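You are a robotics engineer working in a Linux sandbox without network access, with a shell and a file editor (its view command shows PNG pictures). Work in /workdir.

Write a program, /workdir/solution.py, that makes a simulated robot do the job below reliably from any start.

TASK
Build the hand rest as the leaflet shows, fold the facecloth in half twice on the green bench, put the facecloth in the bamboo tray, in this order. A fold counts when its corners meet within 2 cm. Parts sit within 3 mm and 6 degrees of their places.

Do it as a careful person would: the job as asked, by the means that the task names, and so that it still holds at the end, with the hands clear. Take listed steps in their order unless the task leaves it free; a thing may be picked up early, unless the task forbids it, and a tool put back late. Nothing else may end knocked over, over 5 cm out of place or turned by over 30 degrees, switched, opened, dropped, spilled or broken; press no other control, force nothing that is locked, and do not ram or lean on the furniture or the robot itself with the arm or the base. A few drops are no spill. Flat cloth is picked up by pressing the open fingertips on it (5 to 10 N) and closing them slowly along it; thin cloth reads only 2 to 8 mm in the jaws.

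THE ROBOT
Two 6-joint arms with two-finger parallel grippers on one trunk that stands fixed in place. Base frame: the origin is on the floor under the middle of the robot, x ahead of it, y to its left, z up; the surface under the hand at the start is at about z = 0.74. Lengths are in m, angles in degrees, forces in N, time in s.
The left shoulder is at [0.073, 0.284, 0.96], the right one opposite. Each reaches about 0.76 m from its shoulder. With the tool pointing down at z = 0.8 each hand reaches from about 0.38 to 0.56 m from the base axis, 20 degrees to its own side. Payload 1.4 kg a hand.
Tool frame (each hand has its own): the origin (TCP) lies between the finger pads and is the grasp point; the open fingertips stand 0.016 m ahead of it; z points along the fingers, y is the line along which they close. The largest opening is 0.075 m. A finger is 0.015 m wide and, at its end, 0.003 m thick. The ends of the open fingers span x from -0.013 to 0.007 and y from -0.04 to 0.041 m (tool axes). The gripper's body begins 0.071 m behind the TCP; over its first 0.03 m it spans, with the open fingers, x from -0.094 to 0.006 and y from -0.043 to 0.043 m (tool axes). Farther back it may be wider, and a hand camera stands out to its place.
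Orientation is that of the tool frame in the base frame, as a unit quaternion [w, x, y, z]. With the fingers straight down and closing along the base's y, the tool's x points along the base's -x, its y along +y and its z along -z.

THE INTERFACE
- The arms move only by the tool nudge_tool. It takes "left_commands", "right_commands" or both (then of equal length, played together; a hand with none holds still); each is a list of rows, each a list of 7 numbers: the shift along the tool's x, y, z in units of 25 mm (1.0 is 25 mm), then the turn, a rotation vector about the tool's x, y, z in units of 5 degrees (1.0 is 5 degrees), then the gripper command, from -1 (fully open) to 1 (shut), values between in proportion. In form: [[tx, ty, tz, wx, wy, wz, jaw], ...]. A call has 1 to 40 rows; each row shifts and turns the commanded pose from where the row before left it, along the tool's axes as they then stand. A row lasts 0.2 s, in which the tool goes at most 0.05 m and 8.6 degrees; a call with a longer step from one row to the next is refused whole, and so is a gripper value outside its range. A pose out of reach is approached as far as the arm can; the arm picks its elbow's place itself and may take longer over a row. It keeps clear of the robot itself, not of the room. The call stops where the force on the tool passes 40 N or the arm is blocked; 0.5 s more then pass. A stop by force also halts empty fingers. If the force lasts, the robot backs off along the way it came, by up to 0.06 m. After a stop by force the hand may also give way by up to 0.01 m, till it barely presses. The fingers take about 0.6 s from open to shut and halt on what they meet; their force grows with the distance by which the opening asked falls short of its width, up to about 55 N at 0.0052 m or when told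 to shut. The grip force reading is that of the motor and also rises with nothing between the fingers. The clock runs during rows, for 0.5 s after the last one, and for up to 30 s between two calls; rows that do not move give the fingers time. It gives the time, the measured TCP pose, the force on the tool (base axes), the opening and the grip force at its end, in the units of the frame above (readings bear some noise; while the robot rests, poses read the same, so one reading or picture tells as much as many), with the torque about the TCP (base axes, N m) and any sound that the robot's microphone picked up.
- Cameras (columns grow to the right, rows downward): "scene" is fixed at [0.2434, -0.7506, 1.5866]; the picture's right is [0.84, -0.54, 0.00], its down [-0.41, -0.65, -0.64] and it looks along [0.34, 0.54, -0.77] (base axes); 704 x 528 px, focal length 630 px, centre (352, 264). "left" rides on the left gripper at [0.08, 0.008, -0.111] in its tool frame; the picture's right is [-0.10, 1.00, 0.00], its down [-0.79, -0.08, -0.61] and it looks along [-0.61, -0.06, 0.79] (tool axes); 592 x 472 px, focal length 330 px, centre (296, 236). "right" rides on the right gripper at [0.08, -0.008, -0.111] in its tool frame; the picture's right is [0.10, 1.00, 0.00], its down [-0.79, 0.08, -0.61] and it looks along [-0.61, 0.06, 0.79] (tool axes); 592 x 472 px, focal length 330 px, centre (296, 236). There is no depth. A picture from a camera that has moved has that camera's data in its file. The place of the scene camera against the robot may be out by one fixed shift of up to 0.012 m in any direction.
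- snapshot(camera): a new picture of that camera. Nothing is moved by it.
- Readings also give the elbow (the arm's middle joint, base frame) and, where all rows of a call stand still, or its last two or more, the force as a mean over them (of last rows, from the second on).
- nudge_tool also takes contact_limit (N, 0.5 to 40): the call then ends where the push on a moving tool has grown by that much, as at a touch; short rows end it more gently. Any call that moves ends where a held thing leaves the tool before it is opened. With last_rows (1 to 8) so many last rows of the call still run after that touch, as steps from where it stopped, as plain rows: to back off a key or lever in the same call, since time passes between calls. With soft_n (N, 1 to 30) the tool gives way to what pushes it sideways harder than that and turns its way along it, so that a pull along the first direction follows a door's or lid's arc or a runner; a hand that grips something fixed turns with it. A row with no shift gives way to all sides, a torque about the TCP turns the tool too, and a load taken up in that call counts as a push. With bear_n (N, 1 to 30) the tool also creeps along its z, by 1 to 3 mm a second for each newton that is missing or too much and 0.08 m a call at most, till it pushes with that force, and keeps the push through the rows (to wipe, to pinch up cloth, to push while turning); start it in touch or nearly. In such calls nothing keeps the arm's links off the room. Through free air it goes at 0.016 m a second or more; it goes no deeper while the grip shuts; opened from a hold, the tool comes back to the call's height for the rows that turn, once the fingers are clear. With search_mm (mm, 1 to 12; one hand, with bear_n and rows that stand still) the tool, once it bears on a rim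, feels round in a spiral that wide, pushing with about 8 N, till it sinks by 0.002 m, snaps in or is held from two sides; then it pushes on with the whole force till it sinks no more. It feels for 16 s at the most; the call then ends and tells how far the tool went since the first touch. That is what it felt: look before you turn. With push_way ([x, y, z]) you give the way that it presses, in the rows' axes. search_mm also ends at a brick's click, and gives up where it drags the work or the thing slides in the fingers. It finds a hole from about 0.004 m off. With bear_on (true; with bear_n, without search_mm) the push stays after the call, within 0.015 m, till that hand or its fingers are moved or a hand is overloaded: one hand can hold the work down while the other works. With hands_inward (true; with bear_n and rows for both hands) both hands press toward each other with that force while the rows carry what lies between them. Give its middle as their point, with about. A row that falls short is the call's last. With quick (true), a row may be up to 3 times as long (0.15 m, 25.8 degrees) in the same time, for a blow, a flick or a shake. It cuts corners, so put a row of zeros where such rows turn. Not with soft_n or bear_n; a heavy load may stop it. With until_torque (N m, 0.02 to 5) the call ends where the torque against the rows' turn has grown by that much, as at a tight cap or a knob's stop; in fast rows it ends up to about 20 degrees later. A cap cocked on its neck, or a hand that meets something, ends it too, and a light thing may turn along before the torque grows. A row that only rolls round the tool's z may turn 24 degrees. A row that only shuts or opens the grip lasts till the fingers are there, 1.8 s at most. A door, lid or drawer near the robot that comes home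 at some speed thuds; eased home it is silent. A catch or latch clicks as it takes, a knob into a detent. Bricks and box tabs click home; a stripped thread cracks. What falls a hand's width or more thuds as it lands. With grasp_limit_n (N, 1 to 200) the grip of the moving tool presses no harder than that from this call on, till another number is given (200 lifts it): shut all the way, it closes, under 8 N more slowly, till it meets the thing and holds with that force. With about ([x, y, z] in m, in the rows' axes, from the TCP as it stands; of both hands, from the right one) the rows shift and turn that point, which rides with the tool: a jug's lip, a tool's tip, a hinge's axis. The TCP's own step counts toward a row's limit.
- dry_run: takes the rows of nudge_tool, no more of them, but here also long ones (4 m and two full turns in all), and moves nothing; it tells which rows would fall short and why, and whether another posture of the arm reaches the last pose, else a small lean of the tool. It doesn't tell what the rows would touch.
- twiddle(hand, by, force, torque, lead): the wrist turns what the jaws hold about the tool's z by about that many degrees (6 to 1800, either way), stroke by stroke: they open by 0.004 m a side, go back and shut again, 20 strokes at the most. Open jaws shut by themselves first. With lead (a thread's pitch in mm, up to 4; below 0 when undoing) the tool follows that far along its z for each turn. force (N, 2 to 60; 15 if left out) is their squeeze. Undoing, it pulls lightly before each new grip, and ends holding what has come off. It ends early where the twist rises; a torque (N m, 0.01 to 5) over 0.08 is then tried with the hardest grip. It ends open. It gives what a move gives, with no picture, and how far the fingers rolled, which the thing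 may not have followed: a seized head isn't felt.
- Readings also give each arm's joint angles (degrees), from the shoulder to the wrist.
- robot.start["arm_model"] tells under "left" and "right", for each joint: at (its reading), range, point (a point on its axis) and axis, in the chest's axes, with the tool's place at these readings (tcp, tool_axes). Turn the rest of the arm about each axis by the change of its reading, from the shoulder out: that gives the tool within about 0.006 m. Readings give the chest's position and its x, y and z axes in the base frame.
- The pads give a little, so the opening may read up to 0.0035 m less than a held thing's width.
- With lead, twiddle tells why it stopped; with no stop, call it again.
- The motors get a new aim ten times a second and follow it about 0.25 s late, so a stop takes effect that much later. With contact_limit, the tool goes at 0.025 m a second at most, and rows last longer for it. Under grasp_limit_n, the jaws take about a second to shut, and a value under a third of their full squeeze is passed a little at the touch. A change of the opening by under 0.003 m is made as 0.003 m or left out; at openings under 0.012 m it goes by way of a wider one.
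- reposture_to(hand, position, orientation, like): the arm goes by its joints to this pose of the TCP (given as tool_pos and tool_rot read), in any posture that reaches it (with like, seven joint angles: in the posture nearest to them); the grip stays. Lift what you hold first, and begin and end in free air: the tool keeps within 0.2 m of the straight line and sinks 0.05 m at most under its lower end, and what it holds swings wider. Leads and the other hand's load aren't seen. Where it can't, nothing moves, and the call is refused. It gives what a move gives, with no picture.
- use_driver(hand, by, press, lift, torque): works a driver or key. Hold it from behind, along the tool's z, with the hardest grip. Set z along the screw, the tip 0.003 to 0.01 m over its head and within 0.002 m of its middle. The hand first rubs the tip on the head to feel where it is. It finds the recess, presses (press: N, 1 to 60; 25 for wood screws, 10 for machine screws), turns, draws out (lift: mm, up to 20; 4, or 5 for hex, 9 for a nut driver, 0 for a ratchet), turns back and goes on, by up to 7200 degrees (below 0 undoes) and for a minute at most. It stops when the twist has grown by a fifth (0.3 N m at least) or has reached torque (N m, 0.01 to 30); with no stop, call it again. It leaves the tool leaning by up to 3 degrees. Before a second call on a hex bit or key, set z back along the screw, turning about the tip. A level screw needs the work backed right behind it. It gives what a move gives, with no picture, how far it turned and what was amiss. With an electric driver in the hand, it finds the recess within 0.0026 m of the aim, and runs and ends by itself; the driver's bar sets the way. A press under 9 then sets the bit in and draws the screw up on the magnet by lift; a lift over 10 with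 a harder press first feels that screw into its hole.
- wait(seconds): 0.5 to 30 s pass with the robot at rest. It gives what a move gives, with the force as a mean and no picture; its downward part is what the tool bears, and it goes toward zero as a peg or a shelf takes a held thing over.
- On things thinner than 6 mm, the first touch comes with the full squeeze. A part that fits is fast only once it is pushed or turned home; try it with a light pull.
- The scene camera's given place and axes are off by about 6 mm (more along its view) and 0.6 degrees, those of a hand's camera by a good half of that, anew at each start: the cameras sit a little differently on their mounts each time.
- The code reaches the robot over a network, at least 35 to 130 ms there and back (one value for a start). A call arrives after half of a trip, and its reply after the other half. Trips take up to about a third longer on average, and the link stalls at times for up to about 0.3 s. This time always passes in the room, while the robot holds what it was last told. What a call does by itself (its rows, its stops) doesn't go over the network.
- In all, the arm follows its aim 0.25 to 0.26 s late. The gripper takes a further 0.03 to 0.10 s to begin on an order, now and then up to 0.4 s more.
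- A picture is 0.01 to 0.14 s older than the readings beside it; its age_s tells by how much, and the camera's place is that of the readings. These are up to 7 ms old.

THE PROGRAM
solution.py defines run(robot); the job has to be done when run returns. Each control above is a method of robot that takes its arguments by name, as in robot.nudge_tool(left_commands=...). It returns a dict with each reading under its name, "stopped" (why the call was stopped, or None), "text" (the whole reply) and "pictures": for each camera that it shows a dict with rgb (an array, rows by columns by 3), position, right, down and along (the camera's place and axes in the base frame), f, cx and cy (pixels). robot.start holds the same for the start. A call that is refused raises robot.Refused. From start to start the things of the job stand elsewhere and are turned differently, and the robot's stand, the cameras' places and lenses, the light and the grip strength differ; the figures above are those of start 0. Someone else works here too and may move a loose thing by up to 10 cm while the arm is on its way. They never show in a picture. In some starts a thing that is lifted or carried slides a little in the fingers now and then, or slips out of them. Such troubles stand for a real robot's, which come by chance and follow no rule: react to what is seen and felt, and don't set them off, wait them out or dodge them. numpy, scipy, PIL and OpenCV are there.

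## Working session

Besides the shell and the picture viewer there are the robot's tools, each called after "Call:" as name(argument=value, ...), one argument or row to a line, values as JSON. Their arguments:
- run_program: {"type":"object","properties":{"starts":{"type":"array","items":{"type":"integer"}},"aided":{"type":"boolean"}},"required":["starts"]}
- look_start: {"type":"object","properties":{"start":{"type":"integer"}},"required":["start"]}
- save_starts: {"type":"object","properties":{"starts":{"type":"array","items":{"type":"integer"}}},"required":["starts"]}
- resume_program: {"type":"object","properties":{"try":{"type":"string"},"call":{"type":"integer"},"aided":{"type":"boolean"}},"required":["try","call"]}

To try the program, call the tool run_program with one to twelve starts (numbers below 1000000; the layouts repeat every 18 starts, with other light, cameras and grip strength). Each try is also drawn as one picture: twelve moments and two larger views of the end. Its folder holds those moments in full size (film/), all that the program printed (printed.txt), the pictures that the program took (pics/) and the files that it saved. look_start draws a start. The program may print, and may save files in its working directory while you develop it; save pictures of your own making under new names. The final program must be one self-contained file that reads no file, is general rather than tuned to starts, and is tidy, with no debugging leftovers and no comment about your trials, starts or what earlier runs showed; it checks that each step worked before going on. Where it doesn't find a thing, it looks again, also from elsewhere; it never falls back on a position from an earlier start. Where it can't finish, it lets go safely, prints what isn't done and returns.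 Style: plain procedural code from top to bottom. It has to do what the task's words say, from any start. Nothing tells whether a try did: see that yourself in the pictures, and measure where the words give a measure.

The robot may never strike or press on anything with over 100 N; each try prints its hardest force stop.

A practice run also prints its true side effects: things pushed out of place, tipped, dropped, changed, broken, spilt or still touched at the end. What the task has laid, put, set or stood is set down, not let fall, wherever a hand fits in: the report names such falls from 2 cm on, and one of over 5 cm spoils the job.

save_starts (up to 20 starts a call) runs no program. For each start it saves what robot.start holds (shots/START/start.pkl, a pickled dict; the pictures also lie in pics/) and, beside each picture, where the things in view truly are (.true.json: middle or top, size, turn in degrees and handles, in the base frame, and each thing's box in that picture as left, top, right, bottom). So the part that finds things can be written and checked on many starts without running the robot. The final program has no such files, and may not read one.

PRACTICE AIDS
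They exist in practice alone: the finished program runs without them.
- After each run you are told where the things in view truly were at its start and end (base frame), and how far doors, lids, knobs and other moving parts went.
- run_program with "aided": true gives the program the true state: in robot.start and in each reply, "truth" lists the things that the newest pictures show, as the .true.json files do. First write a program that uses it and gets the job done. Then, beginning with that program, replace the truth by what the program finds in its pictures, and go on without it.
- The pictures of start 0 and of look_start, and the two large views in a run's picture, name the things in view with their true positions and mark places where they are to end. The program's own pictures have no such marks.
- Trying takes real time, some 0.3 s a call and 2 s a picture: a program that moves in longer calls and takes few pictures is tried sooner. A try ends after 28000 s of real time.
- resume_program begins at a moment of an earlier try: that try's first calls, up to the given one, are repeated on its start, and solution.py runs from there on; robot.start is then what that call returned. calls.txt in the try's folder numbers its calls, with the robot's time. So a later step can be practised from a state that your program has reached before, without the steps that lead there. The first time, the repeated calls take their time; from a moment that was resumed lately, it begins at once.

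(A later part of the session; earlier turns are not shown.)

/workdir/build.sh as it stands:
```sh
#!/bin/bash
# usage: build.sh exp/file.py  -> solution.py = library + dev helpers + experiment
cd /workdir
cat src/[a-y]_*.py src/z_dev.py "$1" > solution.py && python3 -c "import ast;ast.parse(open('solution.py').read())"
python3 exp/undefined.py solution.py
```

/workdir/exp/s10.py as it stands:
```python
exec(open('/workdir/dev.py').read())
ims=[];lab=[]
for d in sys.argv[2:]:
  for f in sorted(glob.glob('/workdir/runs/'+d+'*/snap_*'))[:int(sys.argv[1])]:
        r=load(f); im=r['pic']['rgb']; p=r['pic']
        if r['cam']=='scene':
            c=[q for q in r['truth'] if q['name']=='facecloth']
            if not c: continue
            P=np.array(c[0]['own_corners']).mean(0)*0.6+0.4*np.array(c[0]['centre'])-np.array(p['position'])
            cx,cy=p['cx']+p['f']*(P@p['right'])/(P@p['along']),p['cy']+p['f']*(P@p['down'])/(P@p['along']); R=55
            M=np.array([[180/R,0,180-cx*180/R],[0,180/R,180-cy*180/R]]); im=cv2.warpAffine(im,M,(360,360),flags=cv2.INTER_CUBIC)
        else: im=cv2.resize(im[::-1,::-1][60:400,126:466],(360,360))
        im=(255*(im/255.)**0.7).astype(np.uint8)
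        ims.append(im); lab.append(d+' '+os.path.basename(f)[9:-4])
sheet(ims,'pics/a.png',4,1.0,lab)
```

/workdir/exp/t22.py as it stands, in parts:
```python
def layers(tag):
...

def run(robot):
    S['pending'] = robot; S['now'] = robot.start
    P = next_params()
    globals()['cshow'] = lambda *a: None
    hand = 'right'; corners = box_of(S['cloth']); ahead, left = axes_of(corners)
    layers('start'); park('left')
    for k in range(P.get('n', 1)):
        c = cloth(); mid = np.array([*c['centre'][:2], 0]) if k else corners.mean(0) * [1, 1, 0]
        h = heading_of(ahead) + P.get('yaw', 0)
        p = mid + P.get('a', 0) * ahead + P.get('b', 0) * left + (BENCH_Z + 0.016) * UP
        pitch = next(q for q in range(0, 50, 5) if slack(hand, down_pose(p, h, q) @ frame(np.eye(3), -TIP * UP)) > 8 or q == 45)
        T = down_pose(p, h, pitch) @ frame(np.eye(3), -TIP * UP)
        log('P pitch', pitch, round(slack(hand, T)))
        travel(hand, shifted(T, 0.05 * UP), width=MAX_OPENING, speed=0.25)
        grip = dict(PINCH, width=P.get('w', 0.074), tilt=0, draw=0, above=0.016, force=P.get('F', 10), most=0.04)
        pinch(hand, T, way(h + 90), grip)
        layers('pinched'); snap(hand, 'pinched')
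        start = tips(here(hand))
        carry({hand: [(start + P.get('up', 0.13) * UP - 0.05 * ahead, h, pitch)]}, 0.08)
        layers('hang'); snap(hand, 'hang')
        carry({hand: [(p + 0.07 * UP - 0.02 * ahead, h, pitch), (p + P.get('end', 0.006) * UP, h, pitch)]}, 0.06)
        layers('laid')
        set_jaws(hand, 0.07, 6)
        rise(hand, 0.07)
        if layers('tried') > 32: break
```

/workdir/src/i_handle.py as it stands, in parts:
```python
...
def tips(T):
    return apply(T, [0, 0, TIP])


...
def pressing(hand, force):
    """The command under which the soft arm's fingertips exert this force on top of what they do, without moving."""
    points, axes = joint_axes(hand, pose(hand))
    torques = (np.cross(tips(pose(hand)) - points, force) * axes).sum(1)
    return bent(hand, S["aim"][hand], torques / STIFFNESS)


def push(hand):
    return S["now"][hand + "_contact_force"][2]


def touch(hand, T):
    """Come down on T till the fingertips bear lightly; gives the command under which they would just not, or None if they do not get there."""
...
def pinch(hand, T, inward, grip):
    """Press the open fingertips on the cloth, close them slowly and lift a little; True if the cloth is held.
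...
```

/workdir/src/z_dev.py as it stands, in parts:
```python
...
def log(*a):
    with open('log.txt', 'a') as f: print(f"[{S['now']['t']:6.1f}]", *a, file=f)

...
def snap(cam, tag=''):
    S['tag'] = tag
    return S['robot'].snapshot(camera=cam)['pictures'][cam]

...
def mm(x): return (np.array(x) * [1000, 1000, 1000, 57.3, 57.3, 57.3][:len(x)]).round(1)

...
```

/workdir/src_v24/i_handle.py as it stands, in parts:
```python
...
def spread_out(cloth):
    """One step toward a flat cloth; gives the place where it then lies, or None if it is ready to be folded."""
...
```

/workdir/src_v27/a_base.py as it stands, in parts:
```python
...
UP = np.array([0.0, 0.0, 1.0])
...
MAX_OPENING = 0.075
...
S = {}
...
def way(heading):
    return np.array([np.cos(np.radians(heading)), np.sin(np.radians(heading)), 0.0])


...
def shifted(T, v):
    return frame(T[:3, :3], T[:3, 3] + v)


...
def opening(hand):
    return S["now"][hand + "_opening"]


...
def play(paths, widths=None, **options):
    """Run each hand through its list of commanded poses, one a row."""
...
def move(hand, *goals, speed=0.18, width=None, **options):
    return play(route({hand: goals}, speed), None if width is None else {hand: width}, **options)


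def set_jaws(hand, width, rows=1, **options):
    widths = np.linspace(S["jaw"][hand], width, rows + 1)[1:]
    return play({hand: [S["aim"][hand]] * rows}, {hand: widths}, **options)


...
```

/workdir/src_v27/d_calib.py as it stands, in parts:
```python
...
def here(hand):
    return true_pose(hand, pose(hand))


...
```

Call:
resume_program(
  try="042_start176",
  call=184,
  aided=true,
)

```text
start 176: the program ran to its end; ended at 354 s after 22 calls; force stops 0; side effects: none; picture: runs/045_start176/film.png
truly, at the start (base frame, m): walnut bridge middle [0.494, -0.233, 0.756], turned 174.0 degrees; brass leg middle [0.559, -0.098, 0.782], turned -7.0 degrees; brass leg middle [0.47, -0.088, 0.782], turned -7.0 degrees; wrist cushion middle [0.559, -0.163, 0.759], turned 171.0 degrees; wrist cushion middle [0.446, -0.15, 0.759], turned 175.0 degrees; facecloth middle [0.527, 0.176, 0.755], its own corners [[0.461, 0.195, 0.743], [0.442, 0.087, 0.752], [0.649, 0.195, 0.743], [0.52, 0.343, 0.745]], 48% lying open; green bench top [0.627, -0.003, 0.74], turned -90.0 degrees; bamboo tray top [0.5, -0.177, 0.747], turned 173.0 degrees; bamboo tray middle [0.497, -0.208, 0.751], turned 173.0 degrees
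truly, at the end (base frame, m): walnut bridge middle [0.494, -0.233, 0.756], turned 174.0 degrees; brass leg middle [0.559, -0.098, 0.782], turned -7.0 degrees; brass leg middle [0.47, -0.088, 0.782], turned -7.0 degrees; wrist cushion middle [0.559, -0.163, 0.759], turned 171.0 degrees; wrist cushion middle [0.446, -0.15, 0.759], turned 175.0 degrees; facecloth middle [0.5, 0.055, 0.754], its own corners [[0.56, -0.006, 0.76], [0.577, -0.005, 0.754], [0.574, -0.004, 0.748], [0.562, -0.017, 0.743]], 26% lying open; green bench top [0.627, -0.003, 0.74], turned -90.0 degrees; bamboo tray top [0.5, -0.177, 0.747], turned 173.0 degrees; bamboo tray middle [0.497, -0.208, 0.751], turned 173.0 degrees; hand rest leaflet middle [0.812, -0.156, 0.873], turned -104.0 degrees
```

```bash
cd /workdir; grep -E "\] (L |P |PARAMS)|cut short|shut|touched" runs/045_start176/log.txt | cut -c1-170; rm -f pics/a.png; python3 exp/s10.py 9 045
```

```text
[ 312.1] PARAMS src='042_start176', F=10
[ 312.1] L start    (  0   0   3) ( 14   4   9) ( 13   0  14) ( -5  -1  20) sides 18 [567.  -4.] o75.1
[ 315.4] P pitch 25 9
[ 326.5]   touched right [ 1.7  1.4 -0.4] 4.2
[ 331.0]   cut short: stopped in row 4 (right hand): the held thing left the tool; the commanded pose is now the
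[ 332.2]   shut right [3.4 5.3 1.8] [-1.1, -1.2, 2.0] 0.0133
[ 333.8] L pinched  (  0   0   3) ( 12  13   9) ( 10   8  15) ( -6  11  21) sides 17 [567.   7.] o13.3
[ 336.7] L hang     (  0   0  71) ( 12  -5 100) ( 13 -19 115) ( -4 -19 121) sides 19 [518.  49.] o12.9
[ 340.2] L laid     (  0   0   3) ( 11  12   8) ( 13  11  14) ( -3  13  21) sides 16 [560.   7.] o12.9
[ 354.0] L tried    (  0   0   3) ( 12  13   8) ( 15  12  14) ( -2  11  20) sides 17 [562. -17.] o70.3
```

View /workdir/pics/a.png

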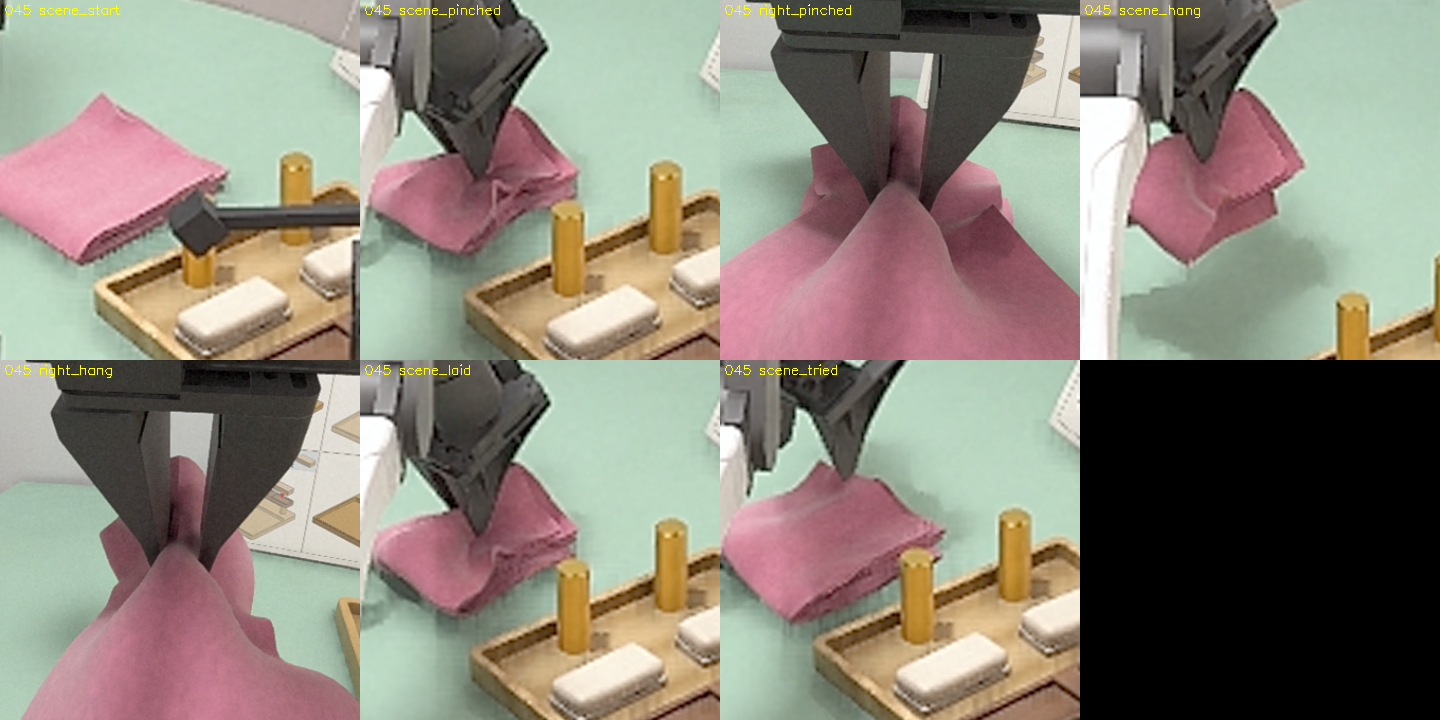

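```bash
cd /workdir && python3 - <<'EOF'
s=open('exp/t22.py').read()
s=s.replace('''def run(robot):''','''def gather(hand, T, force):
    unloaded = touch(hand, T)
    log('  touched', hand, mm(tips(here(hand)) - tips(T)), round(push(hand), 1))
    light = S["aim"][hand]
    move(hand, pressing(hand, -max(force - push(hand), 1.5) * UP), speed=0.04)
    pressed = S["aim"][hand]
    for width in np.linspace(MAX_OPENING, 0, 7)[1:]:
        play({hand: [shifted(pressed, 0.0005 * UP), pressed]}, {hand: [width + 0.006, width]})
        log('   stage', round(1000 * width), mm(tips(here(hand)) - tips(T)), S['now'][hand + '_contact_force'], opening(hand))
    move(hand, light, shifted(light, 0.01 * UP), speed=0.05)

def run(robot):''')
s=s.replace("pinch(hand, T, way(h + 90), grip)","gather(hand, T, P['F'])")
s=s.replace("set_jaws(hand, 0.07, 6)","play({hand: [shifted(S['aim'][hand], 0.0005 * k * UP) for k in range(1, 8)]}, {hand: np.linspace(0.015, MAX_OPENING, 7)})")
open('exp/t22.py','w').write(s)
EOF
./build.sh exp/t22.py; cat > exp/queue.txt <<'EOF'
src='042_start176', F=10, n=3
src='042_start176', F=10, yaw=-45, n=3
EOF
```

```text
(no output)
```

Call:
resume_program(
  try="042_start176",
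  call=184,
  aided=true,
)

```text
start 176: the program crashed; ended at 330 s after 11 calls; force stops 0; side effects: hand towel is still touched; picture: runs/046_start176/film.png
truly, at the start (base frame, m): walnut bridge middle [0.494, -0.233, 0.756], turned 174.0 degrees; brass leg middle [0.559, -0.098, 0.782], turned -7.0 degrees; brass leg middle [0.47, -0.088, 0.782], turned -7.0 degrees; wrist cushion middle [0.559, -0.163, 0.759], turned 171.0 degrees; wrist cushion middle [0.446, -0.15, 0.759], turned 175.0 degrees; facecloth middle [0.527, 0.176, 0.755], its own corners [[0.461, 0.195, 0.743], [0.442, 0.087, 0.752], [0.649, 0.195, 0.743], [0.52, 0.343, 0.745]], 48% lying open; green bench top [0.627, -0.003, 0.74], turned -90.0 degrees; bamboo tray top [0.5, -0.177, 0.747], turned 173.0 degrees; bamboo tray middle [0.497, -0.208, 0.751], turned 173.0 degrees
truly, at the end (base frame, m): walnut bridge middle [0.494, -0.233, 0.756], turned 174.0 degrees; brass leg middle [0.559, -0.098, 0.782], turned -7.0 degrees; brass leg middle [0.47, -0.088, 0.782], turned -7.0 degrees; wrist cushion middle [0.559, -0.163, 0.759], turned 171.0 degrees; wrist cushion middle [0.446, -0.15, 0.759], turned 175.0 degrees; facecloth middle [0.506, 0.061, 0.756], its own corners [[0.56, 0.005, 0.76], [0.576, 0.002, 0.754], [0.578, 0.007, 0.749], [0.566, 0.004, 0.743]], 22% lying open; green bench top [0.627, -0.003, 0.74], turned -90.0 degrees; bamboo tray top [0.5, -0.177, 0.747], turned 173.0 degrees; bamboo tray middle [0.497, -0.208, 0.751], turned 173.0 degrees; hand rest leaflet middle [0.812, -0.156, 0.873], turned -104.0 degrees
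Traceback (most recent call last):
  File "solution.py", line 2671, in run
    gather(hand, T, P['F'])
    ~~~~~~^^^^^^^^^^^^^^^^^
  File "solution.py", line 2652, in gather
    play({hand: [shifted(pressed, 0.0005 * UP), pressed]}, {hand: [width + 0.006, width]})
    ~~~~^^^^^^^^^^^^^^^^^^^^^^^^^^^^^^^^^^^^^^^^^^^^^^^^^^^^^^^^^^^^^^^^^^^^^^^^^^^^^^^^^^
  File "solution.py", line 206, in play
    reply = take(S["robot"].nudge_tool(**{h + "_commands": r[first:first + 40] for h, r in rows.items()}, **options))
                 ~~~~~~~~~~~~~~~~~~~~~^^^^^^^^^^^^^^^^^^^^^^^^^^^^^^^^^^^^^^^^^^^^^^^^^^^^^^^^^^^^^^^^^^^^^^^^^^^^^^
  File "solution.py", line 2554, in call
    r = getattr(self.r, name)(**kw)
Refused: row 1 steps farther than a row can; nothing moved
```

Call:
resume_program(
  try="042_start176",
  call=184,
  aided=true,
)

```text
start 176: the program ran to its end; ended at 353 s after 25 calls; force stops 0; side effects: none; picture: runs/047_start176/film.png
truly, at the start (base frame, m): walnut bridge middle [0.494, -0.233, 0.756], turned 174.0 degrees; brass leg middle [0.559, -0.098, 0.782], turned -7.0 degrees; brass leg middle [0.47, -0.088, 0.782], turned -7.0 degrees; wrist cushion middle [0.559, -0.163, 0.759], turned 171.0 degrees; wrist cushion middle [0.446, -0.15, 0.759], turned 175.0 degrees; facecloth middle [0.527, 0.176, 0.755], its own corners [[0.461, 0.195, 0.743], [0.442, 0.087, 0.752], [0.649, 0.195, 0.743], [0.52, 0.343, 0.745]], 48% lying open; green bench top [0.627, -0.003, 0.74], turned -90.0 degrees; bamboo tray top [0.5, -0.177, 0.747], turned 173.0 degrees; bamboo tray middle [0.497, -0.208, 0.751], turned 173.0 degrees
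truly, at the end (base frame, m): walnut bridge middle [0.494, -0.233, 0.756], turned 174.0 degrees; brass leg middle [0.559, -0.098, 0.782], turned -7.0 degrees; brass leg middle [0.47, -0.088, 0.782], turned -7.0 degrees; wrist cushion middle [0.559, -0.163, 0.759], turned 171.0 degrees; wrist cushion middle [0.446, -0.15, 0.759], turned 175.0 degrees; facecloth middle [0.457, 0.067, 0.756], its own corners [[0.587, 0.017, 0.743], [0.497, -0.016, 0.743], [0.442, -0.006, 0.747], [0.431, 0.006, 0.743]], 31% lying open; green bench top [0.627, -0.003, 0.74], turned -90.0 degrees; bamboo tray top [0.5, -0.177, 0.747], turned 173.0 degrees; bamboo tray middle [0.497, -0.208, 0.751], turned 173.0 degrees; hand rest leaflet middle [0.812, -0.156, 0.873], turned -104.0 degrees
```

```bash
cd /workdir; grep -hE "\] (L |P |PARAMS)|cut short|touched" runs/04[67]_start176/log.txt | cut -c1-130;  grep -h stage runs/046_start176/log.txt | head -6; rm -f pics/a.png; python3 exp/s10.py 8 046 047
```

```text
[ 312.1] PARAMS src='042_start176', F=10, n=3
[ 312.1] L start    (  0   0   3) ( 14   4   9) ( 13   0  14) ( -5  -1  20) sides 18 [567.  -4.] o75.1
[ 315.4] P pitch 25 9
[ 323.7]   touched right [1.4 2.7 3.6] 2.2
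[ 329.9]   cut short: stopped in row 2 (right hand): the held thing left the tool; the commanded pose is now the
[ 312.1] PARAMS src='042_start176', F=10, yaw=-45, n=3
[ 312.1] L start    (  0   0   3) ( 14   4   9) ( 13   0  14) ( -5  -1  20) sides 18 [567.  -4.] o75.1
[ 315.3] P pitch 45 -48
[ 320.5]   cut short: ["the arm can't take that pose from this posture; short by 0.003 m and 4.0 degrees"]
[ 323.4]   touched right [-1.9 -3.  47.7] -0.1
[ 341.4]   cut short: ["the arm can't take that pose from this posture; short by 0.004 m and 0.0 degrees"]
[ 341.4] L pinched  (  0   0   3) ( 13   5  10) ( 12   1  15) (-20  -8  23) sides 33 [573.  -5.] o7.0
[ 344.3] L hang     (  0   0   5) ( 14  -9  19) ( 52 -21  98) ( 45 -18 137) sides 48 [442.  10.] o7.0
[ 348.4] L laid     (  0   0   3) ( 13 -12   7) ( 62 -16   3) (132  -2   3) sides 132 [444.  12.] o7.0
[ 352.7] L tried    (  0   0   3) ( 11 -12   7) ( 66 -22   3) (156  11   3) sides 156 [431.   6.] o75.1
[ 327.1]    stage 62 [ 1.1 -0.9 -4.2] [-0.1, -1.6, 6.6] 0.0614
[ 328.3]    stage 50 [-0.   0.3 -4.3] [1.2, 2.2, 8.6] 0.0492
[ 329.9]    stage 38 [5.5 3.7 4.3] [0.8, 0.7, 0.0] 0.037
```

View /workdir/pics/a.png

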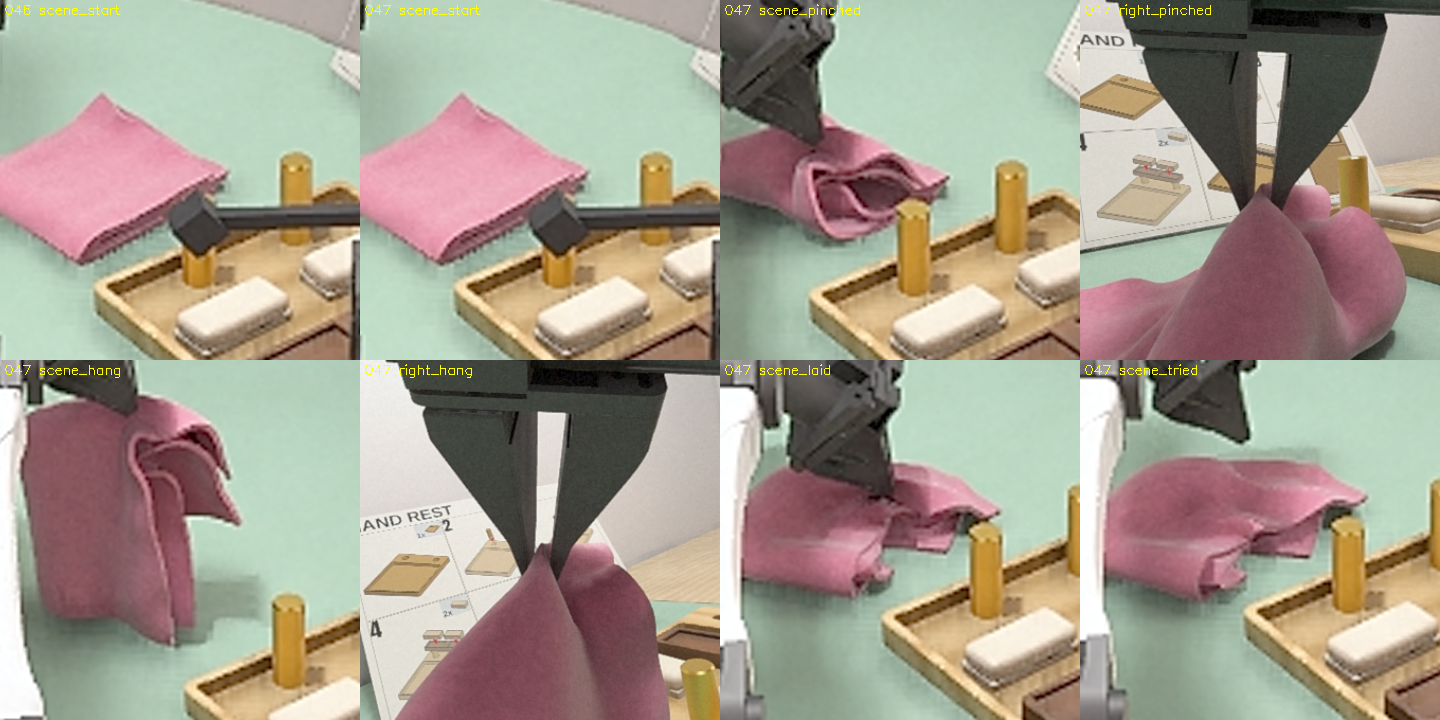

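```bash
cd /workdir && python3 - <<'EOF'
s=open('exp/t22.py').read()
s=s.replace('''        play({hand: [shifted(pressed, 0.0005 * UP), pressed]}, {hand: [width + 0.006, width]})
''','''        if S["aim"][hand] is not pressed:
            move(hand, pressed, speed=0.05)
        play({hand: [shifted(pressed, 0.0005 * UP), pressed]}, {hand: [width + 0.006, width]})
''')
open('exp/t22.py','w').write(s)
EOF
./build.sh exp/t22.py; cat > exp/queue.txt <<'EOF'
src='042_start176', F=10, n=3
src='042_start176', F=16, n=2, a=0.015
EOF
```

```text
(no output)
```

Call:
resume_program(
  try="042_start176",
  call=184,
  aided=true,
)

```text
start 176: the program ran to its end; ended at 418 s after 78 calls; force stops 0; side effects: none; picture: runs/048_start176/film.png
truly, at the start (base frame, m): walnut bridge middle [0.494, -0.233, 0.756], turned 174.0 degrees; brass leg middle [0.559, -0.098, 0.782], turned -7.0 degrees; brass leg middle [0.47, -0.088, 0.782], turned -7.0 degrees; wrist cushion middle [0.559, -0.163, 0.759], turned 171.0 degrees; wrist cushion middle [0.446, -0.15, 0.759], turned 175.0 degrees; facecloth middle [0.527, 0.176, 0.755], its own corners [[0.461, 0.195, 0.743], [0.442, 0.087, 0.752], [0.649, 0.195, 0.743], [0.52, 0.343, 0.745]], 48% lying open; green bench top [0.627, -0.003, 0.74], turned -90.0 degrees; bamboo tray top [0.5, -0.177, 0.747], turned 173.0 degrees; bamboo tray middle [0.497, -0.208, 0.751], turned 173.0 degrees
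truly, at the end (base frame, m): walnut bridge middle [0.494, -0.233, 0.756], turned 174.0 degrees; brass leg middle [0.559, -0.098, 0.782], turned -7.0 degrees; brass leg middle [0.47, -0.088, 0.782], turned -7.0 degrees; wrist cushion middle [0.559, -0.163, 0.759], turned 171.0 degrees; wrist cushion middle [0.446, -0.15, 0.759], turned 175.0 degrees; facecloth middle [0.489, 0.042, 0.763], its own corners [[0.557, 0.013, 0.761], [0.564, 0.014, 0.749], [0.561, 0.021, 0.746], [0.552, -0.006, 0.743]], 20% lying open; green bench top [0.627, -0.003, 0.74], turned -90.0 degrees; bamboo tray top [0.5, -0.177, 0.747], turned 173.0 degrees; bamboo tray middle [0.497, -0.208, 0.751], turned 173.0 degrees; hand rest leaflet middle [0.812, -0.156, 0.873], turned -104.0 degrees
```

```bash
cd /workdir; grep -hE "\] (L |P |PARAMS)|cut short|touched|stage" runs/048_start176/log.txt | cut -c1-130; rm -f pics/a.png; python3 exp/s10.py 19 048
```

```text
[ 312.1] PARAMS src='042_start176', F=10, n=3
[ 312.1] L start    (  0   0   3) ( 14   4   9) ( 13   0  14) ( -5  -1  20) sides 18 [567.  -4.] o75.1
[ 315.4] P pitch 25 9
[ 327.4]   touched right [ 3.2  3.  -1. ] 3.6
[ 331.0]    stage 62 [ 3.4  2.8 -5.3] [-0.9, -0.7, 9.6] 0.0618
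[ 332.3]    stage 50 [ 3.8  3.6 -5. ] [0.0, -0.2, 8.8] 0.0496
[ 333.5]    stage 38 [ 4.1  4.1 -5. ] [-0.3, -0.6, 8.3] 0.0366
[ 334.7]    stage 25 [ 4.1  4.4 -5.1] [-2.2, -1.7, 10.2] 0.0248
[ 335.8]    stage 13 [ 4.5  5.1 -5. ] [-0.4, -0.7, 9.8] 0.0159
[ 337.5]    stage 0 [ 4.2  5.4 -5. ] [-1.9, -1.8, 8.8] 0.0137
[ 339.7] L pinched  (  0   0   3) ( 11  12   9) (  9   7  14) ( -9   9  20) sides 18 [566.   8.] o13.7
[ 342.9] L hang     (  0   0  78) ( 11  -8 110) ( 10 -17 119) ( -7 -16 124) sides 17 [522.  43.] o13.3
[ 346.4] L laid     (  0   0   3) ( 14  13  10) ( 14  11  16) ( -4  11  21) sides 19 [559.   8.] o13.3
[ 350.6] L tried    (  0   0   3) ( 13  14   8) ( 15  10  14) ( -2  10  20) sides 19 [561. -18.] o74.7
[ 350.6] P pitch 25 15
[ 357.6]   touched right [1.7 3.2 0.6] 3.5
[ 361.0]    stage 62 [ 1.   3.1 -4.3] [-1.9, -1.4, 7.7] 0.0622
[ 362.6]    stage 50 [ 1.2  2.6 -4.6] [-3.5, -4.0, 8.4] 0.0492
[ 363.8]    stage 38 [ 1.7  3.2 -4.5] [-1.0, -1.1, 9.4] 0.0374
[ 365.4]   cut short: stopped in row 2 (right hand): the held thing left the tool; the commanded pose is now the
[ 365.4]    stage 25 [8.  9.  4.9] [0.2, 1.2, 0.0] 0.0244
[ 369.5]    stage 13 [ 4.5  6.2 -4.5] [-0.1, 0.0, 9.1] 0.0174
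[ 371.0]    stage 0 [ 4.5  6.2 -4.4] [1.0, 0.2, 9.9] 0.0155
[ 373.2] L pinched  (  0   0   3) (  7  18   9) (  6  12  12) (-16  12  16) sides 22 [566.   6.] o15.2
[ 376.1] L hang     (  0   0  80) ( 10   1 114) ( 10  -4 117) ( -9  -2 123) sides 19 [512.  26.] o15.2
[ 379.6] L laid     (  0   0   4) ( 11  22   8) (  9  15  11) (-10  18  18) sides 24 [554.  -1.] o15.2
[ 384.5] L tried    (  0   0   3) ( 14  26   8) ( 13  16  11) ( -2  17  18) sides 29 [555. -30.] o75.1
[ 384.5] P pitch 20 10
[ 394.4]   touched right [ 3.   2.3 -4.9] 5.0
[ 397.4]    stage 62 [ 2.9  1.7 -7.9] [-0.8, -0.1, 8.3] 0.0614
[ 398.7]    stage 50 [ 2.6  2.6 -7.6] [-1.6, -1.2, 6.8] 0.0492
[ 400.3]   cut short: stopped in row 2 (right hand): the held thing left the tool; the commanded pose is now the
[ 400.3]    stage 38 [7.  6.9 0.2] [0.6, 1.2, 0.4] 0.037
[ 403.5]    stage 25 [ 6.3  4.7 -7.1] [0.8, 0.3, 8.2] 0.0263
[ 404.6]    stage 13 [ 6.4  3.8 -7.4] [-1.2, -0.3, 8.7] 0.0192
[ 405.6]    stage 0 [ 6.1  4.1 -7. ] [-0.7, -0.5, 6.9] 0.0192
[ 407.6] L pinched  (  0   0   3) (  8  28   6) (  9  18  10) ( -5  12  16) sides 29 [562.   4.] o19.2
[ 410.6] L hang     (  0   0  92) (  7  -1 127) (  8  -7 129) ( -5 -10 135) sides 13 [511.  26.] o18.9
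[ 413.9] L laid     (  0   0   3) (  8  22  11) (  8  16  13) ( -5  14  18) sides 23 [550.  -1.] o18.9
[ 418.3] L tried    (  0   0   3) (  9  27   6) ( 12  20   9) (  5  19  21) sides 28 [552.  -6.] o75.1
```

View /workdir/pics/a.png

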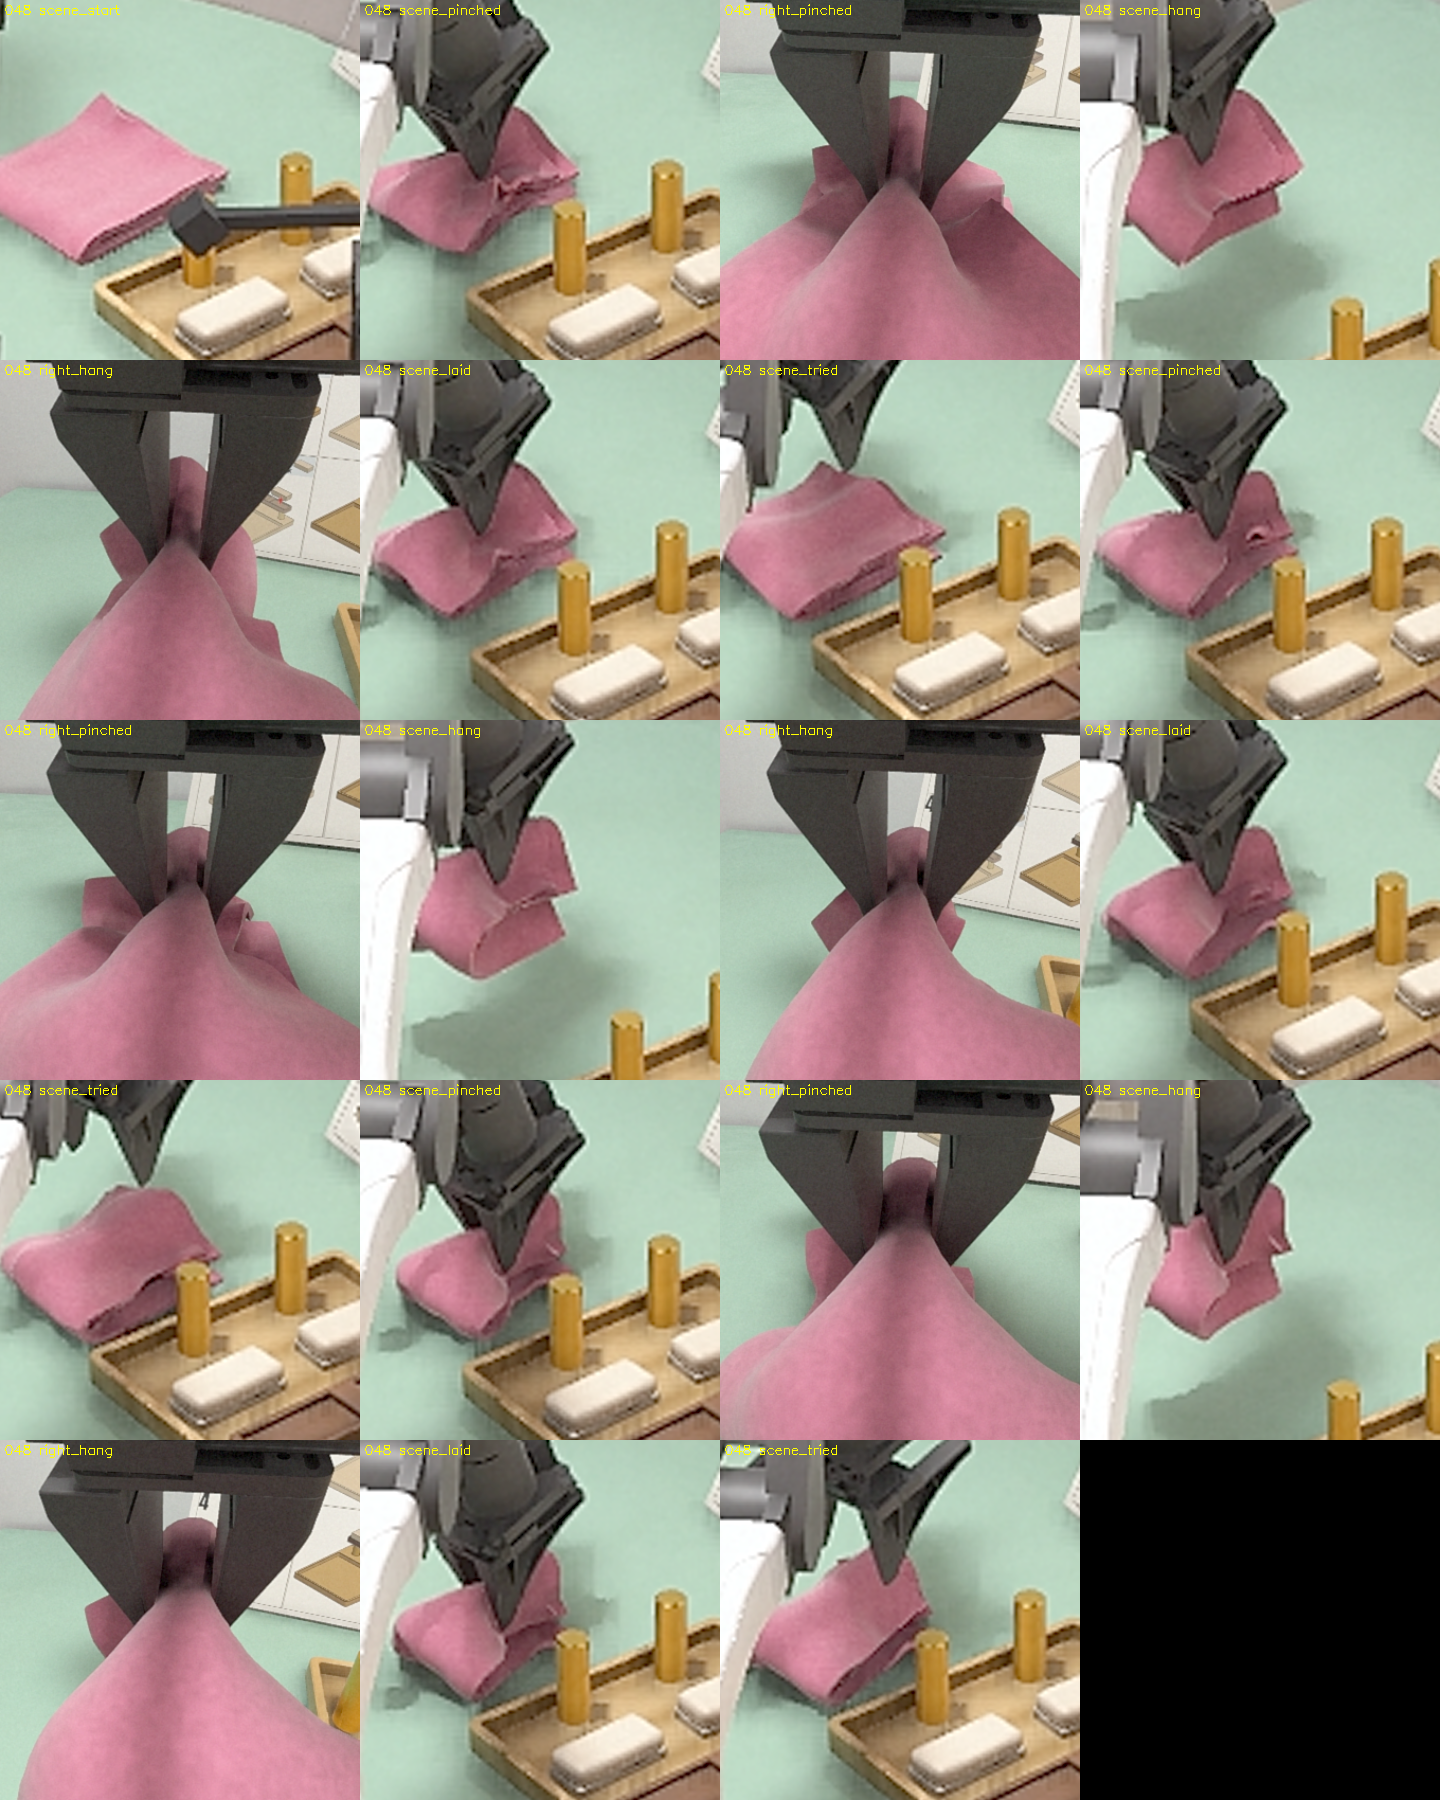

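```bash
cd /workdir && python3 - <<'EOF'
s=open('exp/t22.py').read()
s=s.replace('''def run(robot):''','''def spread_out(hand, T, force):
    touch(hand, T)
    log('  touched', hand, mm(tips(here(hand)) - tips(T)), round(push(hand), 1))
    light = S["aim"][hand]
    move(hand, pressing(hand, -max(force - push(hand), 1.5) * UP), speed=0.04)
    pressed = S["aim"][hand]
    for width in np.linspace(0.015, MAX_OPENING, 4)[1:]:
        if S["aim"][hand] is not pressed:
            move(hand, pressed, speed=0.05)
        play({hand: [shifted(pressed, 0.0005 * UP), pressed]}, {hand: [width - 0.01, width]})
        log('   stage', round(1000 * width), mm(tips(here(hand)) - tips(T)), S['now'][hand + '_contact_force'], opening(hand))
    move(hand, light, shifted(light, 0.01 * UP), speed=0.05)

def run(robot):''')
s=s.replace("play({hand: [shifted(S['aim'][hand], 0.0005 * k * UP) for k in range(1, 8)]}, {hand: np.linspace(0.015, MAX_OPENING, 7)})","spread_out(hand, T, P['R'])")
s=s.replace("P.get('end', 0.006)","P.get('end', 0.025)").replace("        layers('laid')\n","").replace("layers('pinched'); snap(hand, 'pinched')","layers('pinched')").replace("layers('hang'); snap(hand, 'hang')","layers('hang')")
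s=s.replace("np.linspace(MAX_OPENING, 0, 7)[1:]","np.linspace(MAX_OPENING, 0, 5)[1:]").replace("[width + 0.006, width]","[width + 0.009, width]")
open('exp/t22.py','w').write(s)
EOF
./build.sh exp/t22.py; cat > exp/queue.txt <<'EOF'
src='042_start176', F=10, R=8
src='042_start176', F=18, R=8
src='042_start176', F=12, R=8, yaw=90
EOF
```

```text
(no output)
```

Call:
resume_program(
  try="042_start176",
  call=184,
  aided=true,
)

```text
start 176: the program ran to its end; ended at 365 s after 31 calls; force stops 0; side effects: none; picture: runs/049_start176/film.png
truly, at the start (base frame, m): walnut bridge middle [0.494, -0.233, 0.756], turned 174.0 degrees; brass leg middle [0.559, -0.098, 0.782], turned -7.0 degrees; brass leg middle [0.47, -0.088, 0.782], turned -7.0 degrees; wrist cushion middle [0.559, -0.163, 0.759], turned 171.0 degrees; wrist cushion middle [0.446, -0.15, 0.759], turned 175.0 degrees; facecloth middle [0.527, 0.176, 0.755], its own corners [[0.461, 0.195, 0.743], [0.442, 0.087, 0.752], [0.649, 0.195, 0.743], [0.52, 0.343, 0.745]], 48% lying open; green bench top [0.627, -0.003, 0.74], turned -90.0 degrees; bamboo tray top [0.5, -0.177, 0.747], turned 173.0 degrees; bamboo tray middle [0.497, -0.208, 0.751], turned 173.0 degrees
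truly, at the end (base frame, m): walnut bridge middle [0.494, -0.233, 0.756], turned 174.0 degrees; brass leg middle [0.559, -0.098, 0.782], turned -7.0 degrees; brass leg middle [0.47, -0.088, 0.782], turned -7.0 degrees; wrist cushion middle [0.559, -0.163, 0.759], turned 171.0 degrees; wrist cushion middle [0.446, -0.15, 0.759], turned 175.0 degrees; facecloth middle [0.506, 0.053, 0.755], its own corners [[0.568, -0.006, 0.76], [0.584, -0.006, 0.754], [0.584, -0.002, 0.748], [0.571, -0.02, 0.743]], 26% lying open; green bench top [0.627, -0.003, 0.74], turned -90.0 degrees; bamboo tray top [0.5, -0.177, 0.747], turned 173.0 degrees; bamboo tray middle [0.497, -0.208, 0.751], turned 173.0 degrees; hand rest leaflet middle [0.812, -0.156, 0.873], turned -104.0 degrees
```

Call:
resume_program(
  try="042_start176",
  call=184,
  aided=true,
)

```text
start 176: the program ran to its end; ended at 364 s after 29 calls; force stops 0; side effects: none; picture: runs/050_start176/film.png
truly, at the start (base frame, m): walnut bridge middle [0.494, -0.233, 0.756], turned 174.0 degrees; brass leg middle [0.559, -0.098, 0.782], turned -7.0 degrees; brass leg middle [0.47, -0.088, 0.782], turned -7.0 degrees; wrist cushion middle [0.559, -0.163, 0.759], turned 171.0 degrees; wrist cushion middle [0.446, -0.15, 0.759], turned 175.0 degrees; facecloth middle [0.527, 0.176, 0.755], its own corners [[0.461, 0.195, 0.743], [0.442, 0.087, 0.752], [0.649, 0.195, 0.743], [0.52, 0.343, 0.745]], 48% lying open; green bench top [0.627, -0.003, 0.74], turned -90.0 degrees; bamboo tray top [0.5, -0.177, 0.747], turned 173.0 degrees; bamboo tray middle [0.497, -0.208, 0.751], turned 173.0 degrees
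truly, at the end (base frame, m): walnut bridge middle [0.494, -0.233, 0.756], turned 174.0 degrees; brass leg middle [0.559, -0.098, 0.782], turned -7.0 degrees; brass leg middle [0.47, -0.088, 0.782], turned -7.0 degrees; wrist cushion middle [0.559, -0.163, 0.759], turned 171.0 degrees; wrist cushion middle [0.446, -0.15, 0.759], turned 175.0 degrees; facecloth middle [0.509, 0.056, 0.753], its own corners [[0.568, -0.006, 0.76], [0.586, -0.005, 0.754], [0.587, 0.002, 0.749], [0.577, -0.014, 0.743]], 26% lying open; green bench top [0.627, -0.003, 0.74], turned -90.0 degrees; bamboo tray top [0.5, -0.177, 0.747], turned 173.0 degrees; bamboo tray middle [0.497, -0.208, 0.751], turned 173.0 degrees; hand rest leaflet middle [0.812, -0.156, 0.873], turned -104.0 degrees
```

Call:
resume_program(
  try="042_start176",
  call=184,
  aided=true,
)

```text
start 176: the program ran to its end; ended at 355 s after 26 calls; force stops 0; side effects: none; picture: runs/051_start176/film.png
truly, at the start (base frame, m): walnut bridge middle [0.494, -0.233, 0.756], turned 174.0 degrees; brass leg middle [0.559, -0.098, 0.782], turned -7.0 degrees; brass leg middle [0.47, -0.088, 0.782], turned -7.0 degrees; wrist cushion middle [0.559, -0.163, 0.759], turned 171.0 degrees; wrist cushion middle [0.446, -0.15, 0.759], turned 175.0 degrees; facecloth middle [0.527, 0.176, 0.755], its own corners [[0.461, 0.195, 0.743], [0.442, 0.087, 0.752], [0.649, 0.195, 0.743], [0.52, 0.343, 0.745]], 48% lying open; green bench top [0.627, -0.003, 0.74], turned -90.0 degrees; bamboo tray top [0.5, -0.177, 0.747], turned 173.0 degrees; bamboo tray middle [0.497, -0.208, 0.751], turned 173.0 degrees
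truly, at the end (base frame, m): walnut bridge middle [0.494, -0.233, 0.756], turned 174.0 degrees; brass leg middle [0.559, -0.098, 0.782], turned -7.0 degrees; brass leg middle [0.47, -0.088, 0.782], turned -7.0 degrees; wrist cushion middle [0.559, -0.163, 0.759], turned 171.0 degrees; wrist cushion middle [0.446, -0.15, 0.759], turned 175.0 degrees; facecloth middle [0.509, 0.063, 0.757], its own corners [[0.559, -0.011, 0.754], [0.578, -0.007, 0.748], [0.58, -0.002, 0.743], [0.502, -0.001, 0.743]], 24% lying open; green bench top [0.627, -0.003, 0.74], turned -90.0 degrees; bamboo tray top [0.5, -0.177, 0.747], turned 173.0 degrees; bamboo tray middle [0.497, -0.208, 0.751], turned 173.0 degrees; hand rest leaflet middle [0.812, -0.156, 0.873], turned -104.0 degrees
```

```bash
cd /workdir; grep -hE "\] (L |P |PARAMS)|cut short|touched|stage" runs/049_start176/log.txt runs/05[01]_start176/log.txt | cut -c1-110; rm -f pics/a.png; python3 exp/s10.py 4 049 050 051
```

```text
[ 312.1] PARAMS src='042_start176', F=10, R=8
[ 312.1] L start    (  0   0   3) ( 14   4   9) ( 13   0  14) ( -5  -1  20) sides 18 [567.  -4.] o75.1
[ 315.4] P pitch 25 9
[ 323.7]   touched right [1.4 2.7 3.6] 2.2
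[ 327.2]    stage 56 [-0.8  1.1 -5. ] [-1.6, -3.6, 8.2] 0.0566
[ 328.9]   cut short: stopped in row 2 (right hand): the held thing left the tool; the commanded pose is now t
[ 328.9]    stage 38 [5.2 3.6 4.6] [0.0, -0.5, -0.1] 0.037
[ 332.4]    stage 19 [ 2.3  1.5 -4.9] [2.2, 1.2, 9.3] 0.02
[ 333.7]    stage 0 [ 1.4  0.9 -6. ] [-2.5, -3.2, 8.2] 0.0133
[ 336.0] L pinched  (  0   0   3) ( 10  11   9) (  8   6  14) (-10   9  20) sides 18 [566.   5.] o13.3
[ 338.9] L hang     (  0   0  77) ( 10  -7 106) (  9 -19 119) ( -7 -16 126) sides 17 [517.  36.] o13.3
[ 349.3]   touched right [7.1 4.6 2.9] 3.9
[ 357.1]    stage 35 [ 6.7  5.5 -2.4] [1.1, 1.6, 6.9] 0.0352
[ 358.3]    stage 55 [ 7.   4.1 -4.2] [-3.7, -4.3, 6.5] 0.0548
[ 359.6]    stage 75 [ 6.   5.4 -3.5] [-1.3, 0.3, 6.4] 0.0747
[ 364.6] L tried    (  0   0   3) ( 13  18   8) ( 13  14  14) ( -3  14  20) sides 22 [571. -20.] o75.1
[ 312.1] PARAMS src='042_start176', F=18, R=8
[ 312.1] L start    (  0   0   3) ( 14   4   9) ( 13   0  14) ( -5  -1  20) sides 18 [567.  -4.] o75.1
[ 315.6] P pitch 25 9
[ 327.3]   touched right [ 0.1  0.4 -1.4] 4.2
[ 331.8]    stage 56 [-1.6  0.2 -8.5] [-1.4, -1.0, 15.8] 0.0559
[ 333.0]    stage 38 [-1.2  0.7 -8.4] [-0.7, -0.5, 15.5] 0.0377
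[ 334.3]    stage 19 [-1.   1.1 -8.6] [-0.7, -1.1, 15.2] 0.0211
[ 335.8]    stage 0 [-1.1  2.2 -8.5] [-0.4, 1.1, 15.6] 0.0148
[ 338.8] L pinched  (  0   0   3) ( 10   9  10) (  8   4  16) (-12   4  19) sides 20 [569.  11.] o14.4
[ 341.8] L hang     (  0   0  80) (  9   4 102) ( 10  -2 110) ( -9  -7 116) sides 19 [524.  43.] o14.4
[ 349.0]   touched right [6.2 2.2 8.1] 2.2
[ 356.9]    stage 35 [ 2.  -1.7 -3.7] [1.2, 0.2, 5.7] 0.0352
[ 358.3]    stage 55 [ 1.6 -1.1 -3.8] [4.4, 4.2, 7.0] 0.0548
[ 359.5]    stage 75 [ 0.9 -3.1 -3.6] [-1.5, -1.3, 7.0] 0.0747
[ 363.4] L tried    (  0   0   3) ( 10  16   9) (  9   9  14) ( -9   8  20) sides 18 [577. -14.] o75.1
[ 312.1] PARAMS src='042_start176', F=12, R=8, yaw=90
[ 312.1] L start    (  0   0   3) ( 14   4   9) ( 13   0  14) ( -5  -1  20) sides 18 [567.  -4.] o75.1
[ 315.4] P pitch 30 14
[ 325.3]   touched right [0.3 0.2 3.5] 1.7
[ 329.4]    stage 56 [-1.3 -2.5 -6.1] [-3.5, -1.9, 9.7] 0.0559
[ 330.6]    stage 38 [-0.9 -2.3 -5.6] [0.7, 1.8, 10.4] 0.0366
[ 331.8]    stage 19 [-1.3 -2.9 -5.4] [-1.2, 0.6, 9.4] 0.0215
[ 332.9]    stage 0 [-1.7 -4.2 -2.9] [-3.2, -2.4, 10.2] 0.0159
[ 335.5] L pinched  (  0   0   3) ( 11   4   6) ( 14   1  11) (  3   1  28) sides 11 [538.  -2.] o14.8
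[ 338.8] L hang     (  0   0 110) ( 15   3 114) ( 19   0 123) ( 22   1 151) sides 22 [474.  -4.] o14.8
[ 345.9]   touched right [ 5.5  3.2 10.3] 4.6
[ 348.6]    stage 35 [ 0.8  0.3 -1.4] [0.5, 0.1, 5.4] 0.0352
[ 350.0]    stage 55 [ 2.3  0.9 -2.9] [2.3, 0.0, 6.0] 0.0551
[ 351.2]    stage 75 [ 4.5  1.5 -2. ] [1.9, 0.8, 4.9] 0.0747
[ 354.9] L tried    (  0   0   3) ( 78  -1   3) ( 76  -6   8) ( 57 -10  14) sides 78 [502.  -1.] o74.7
```

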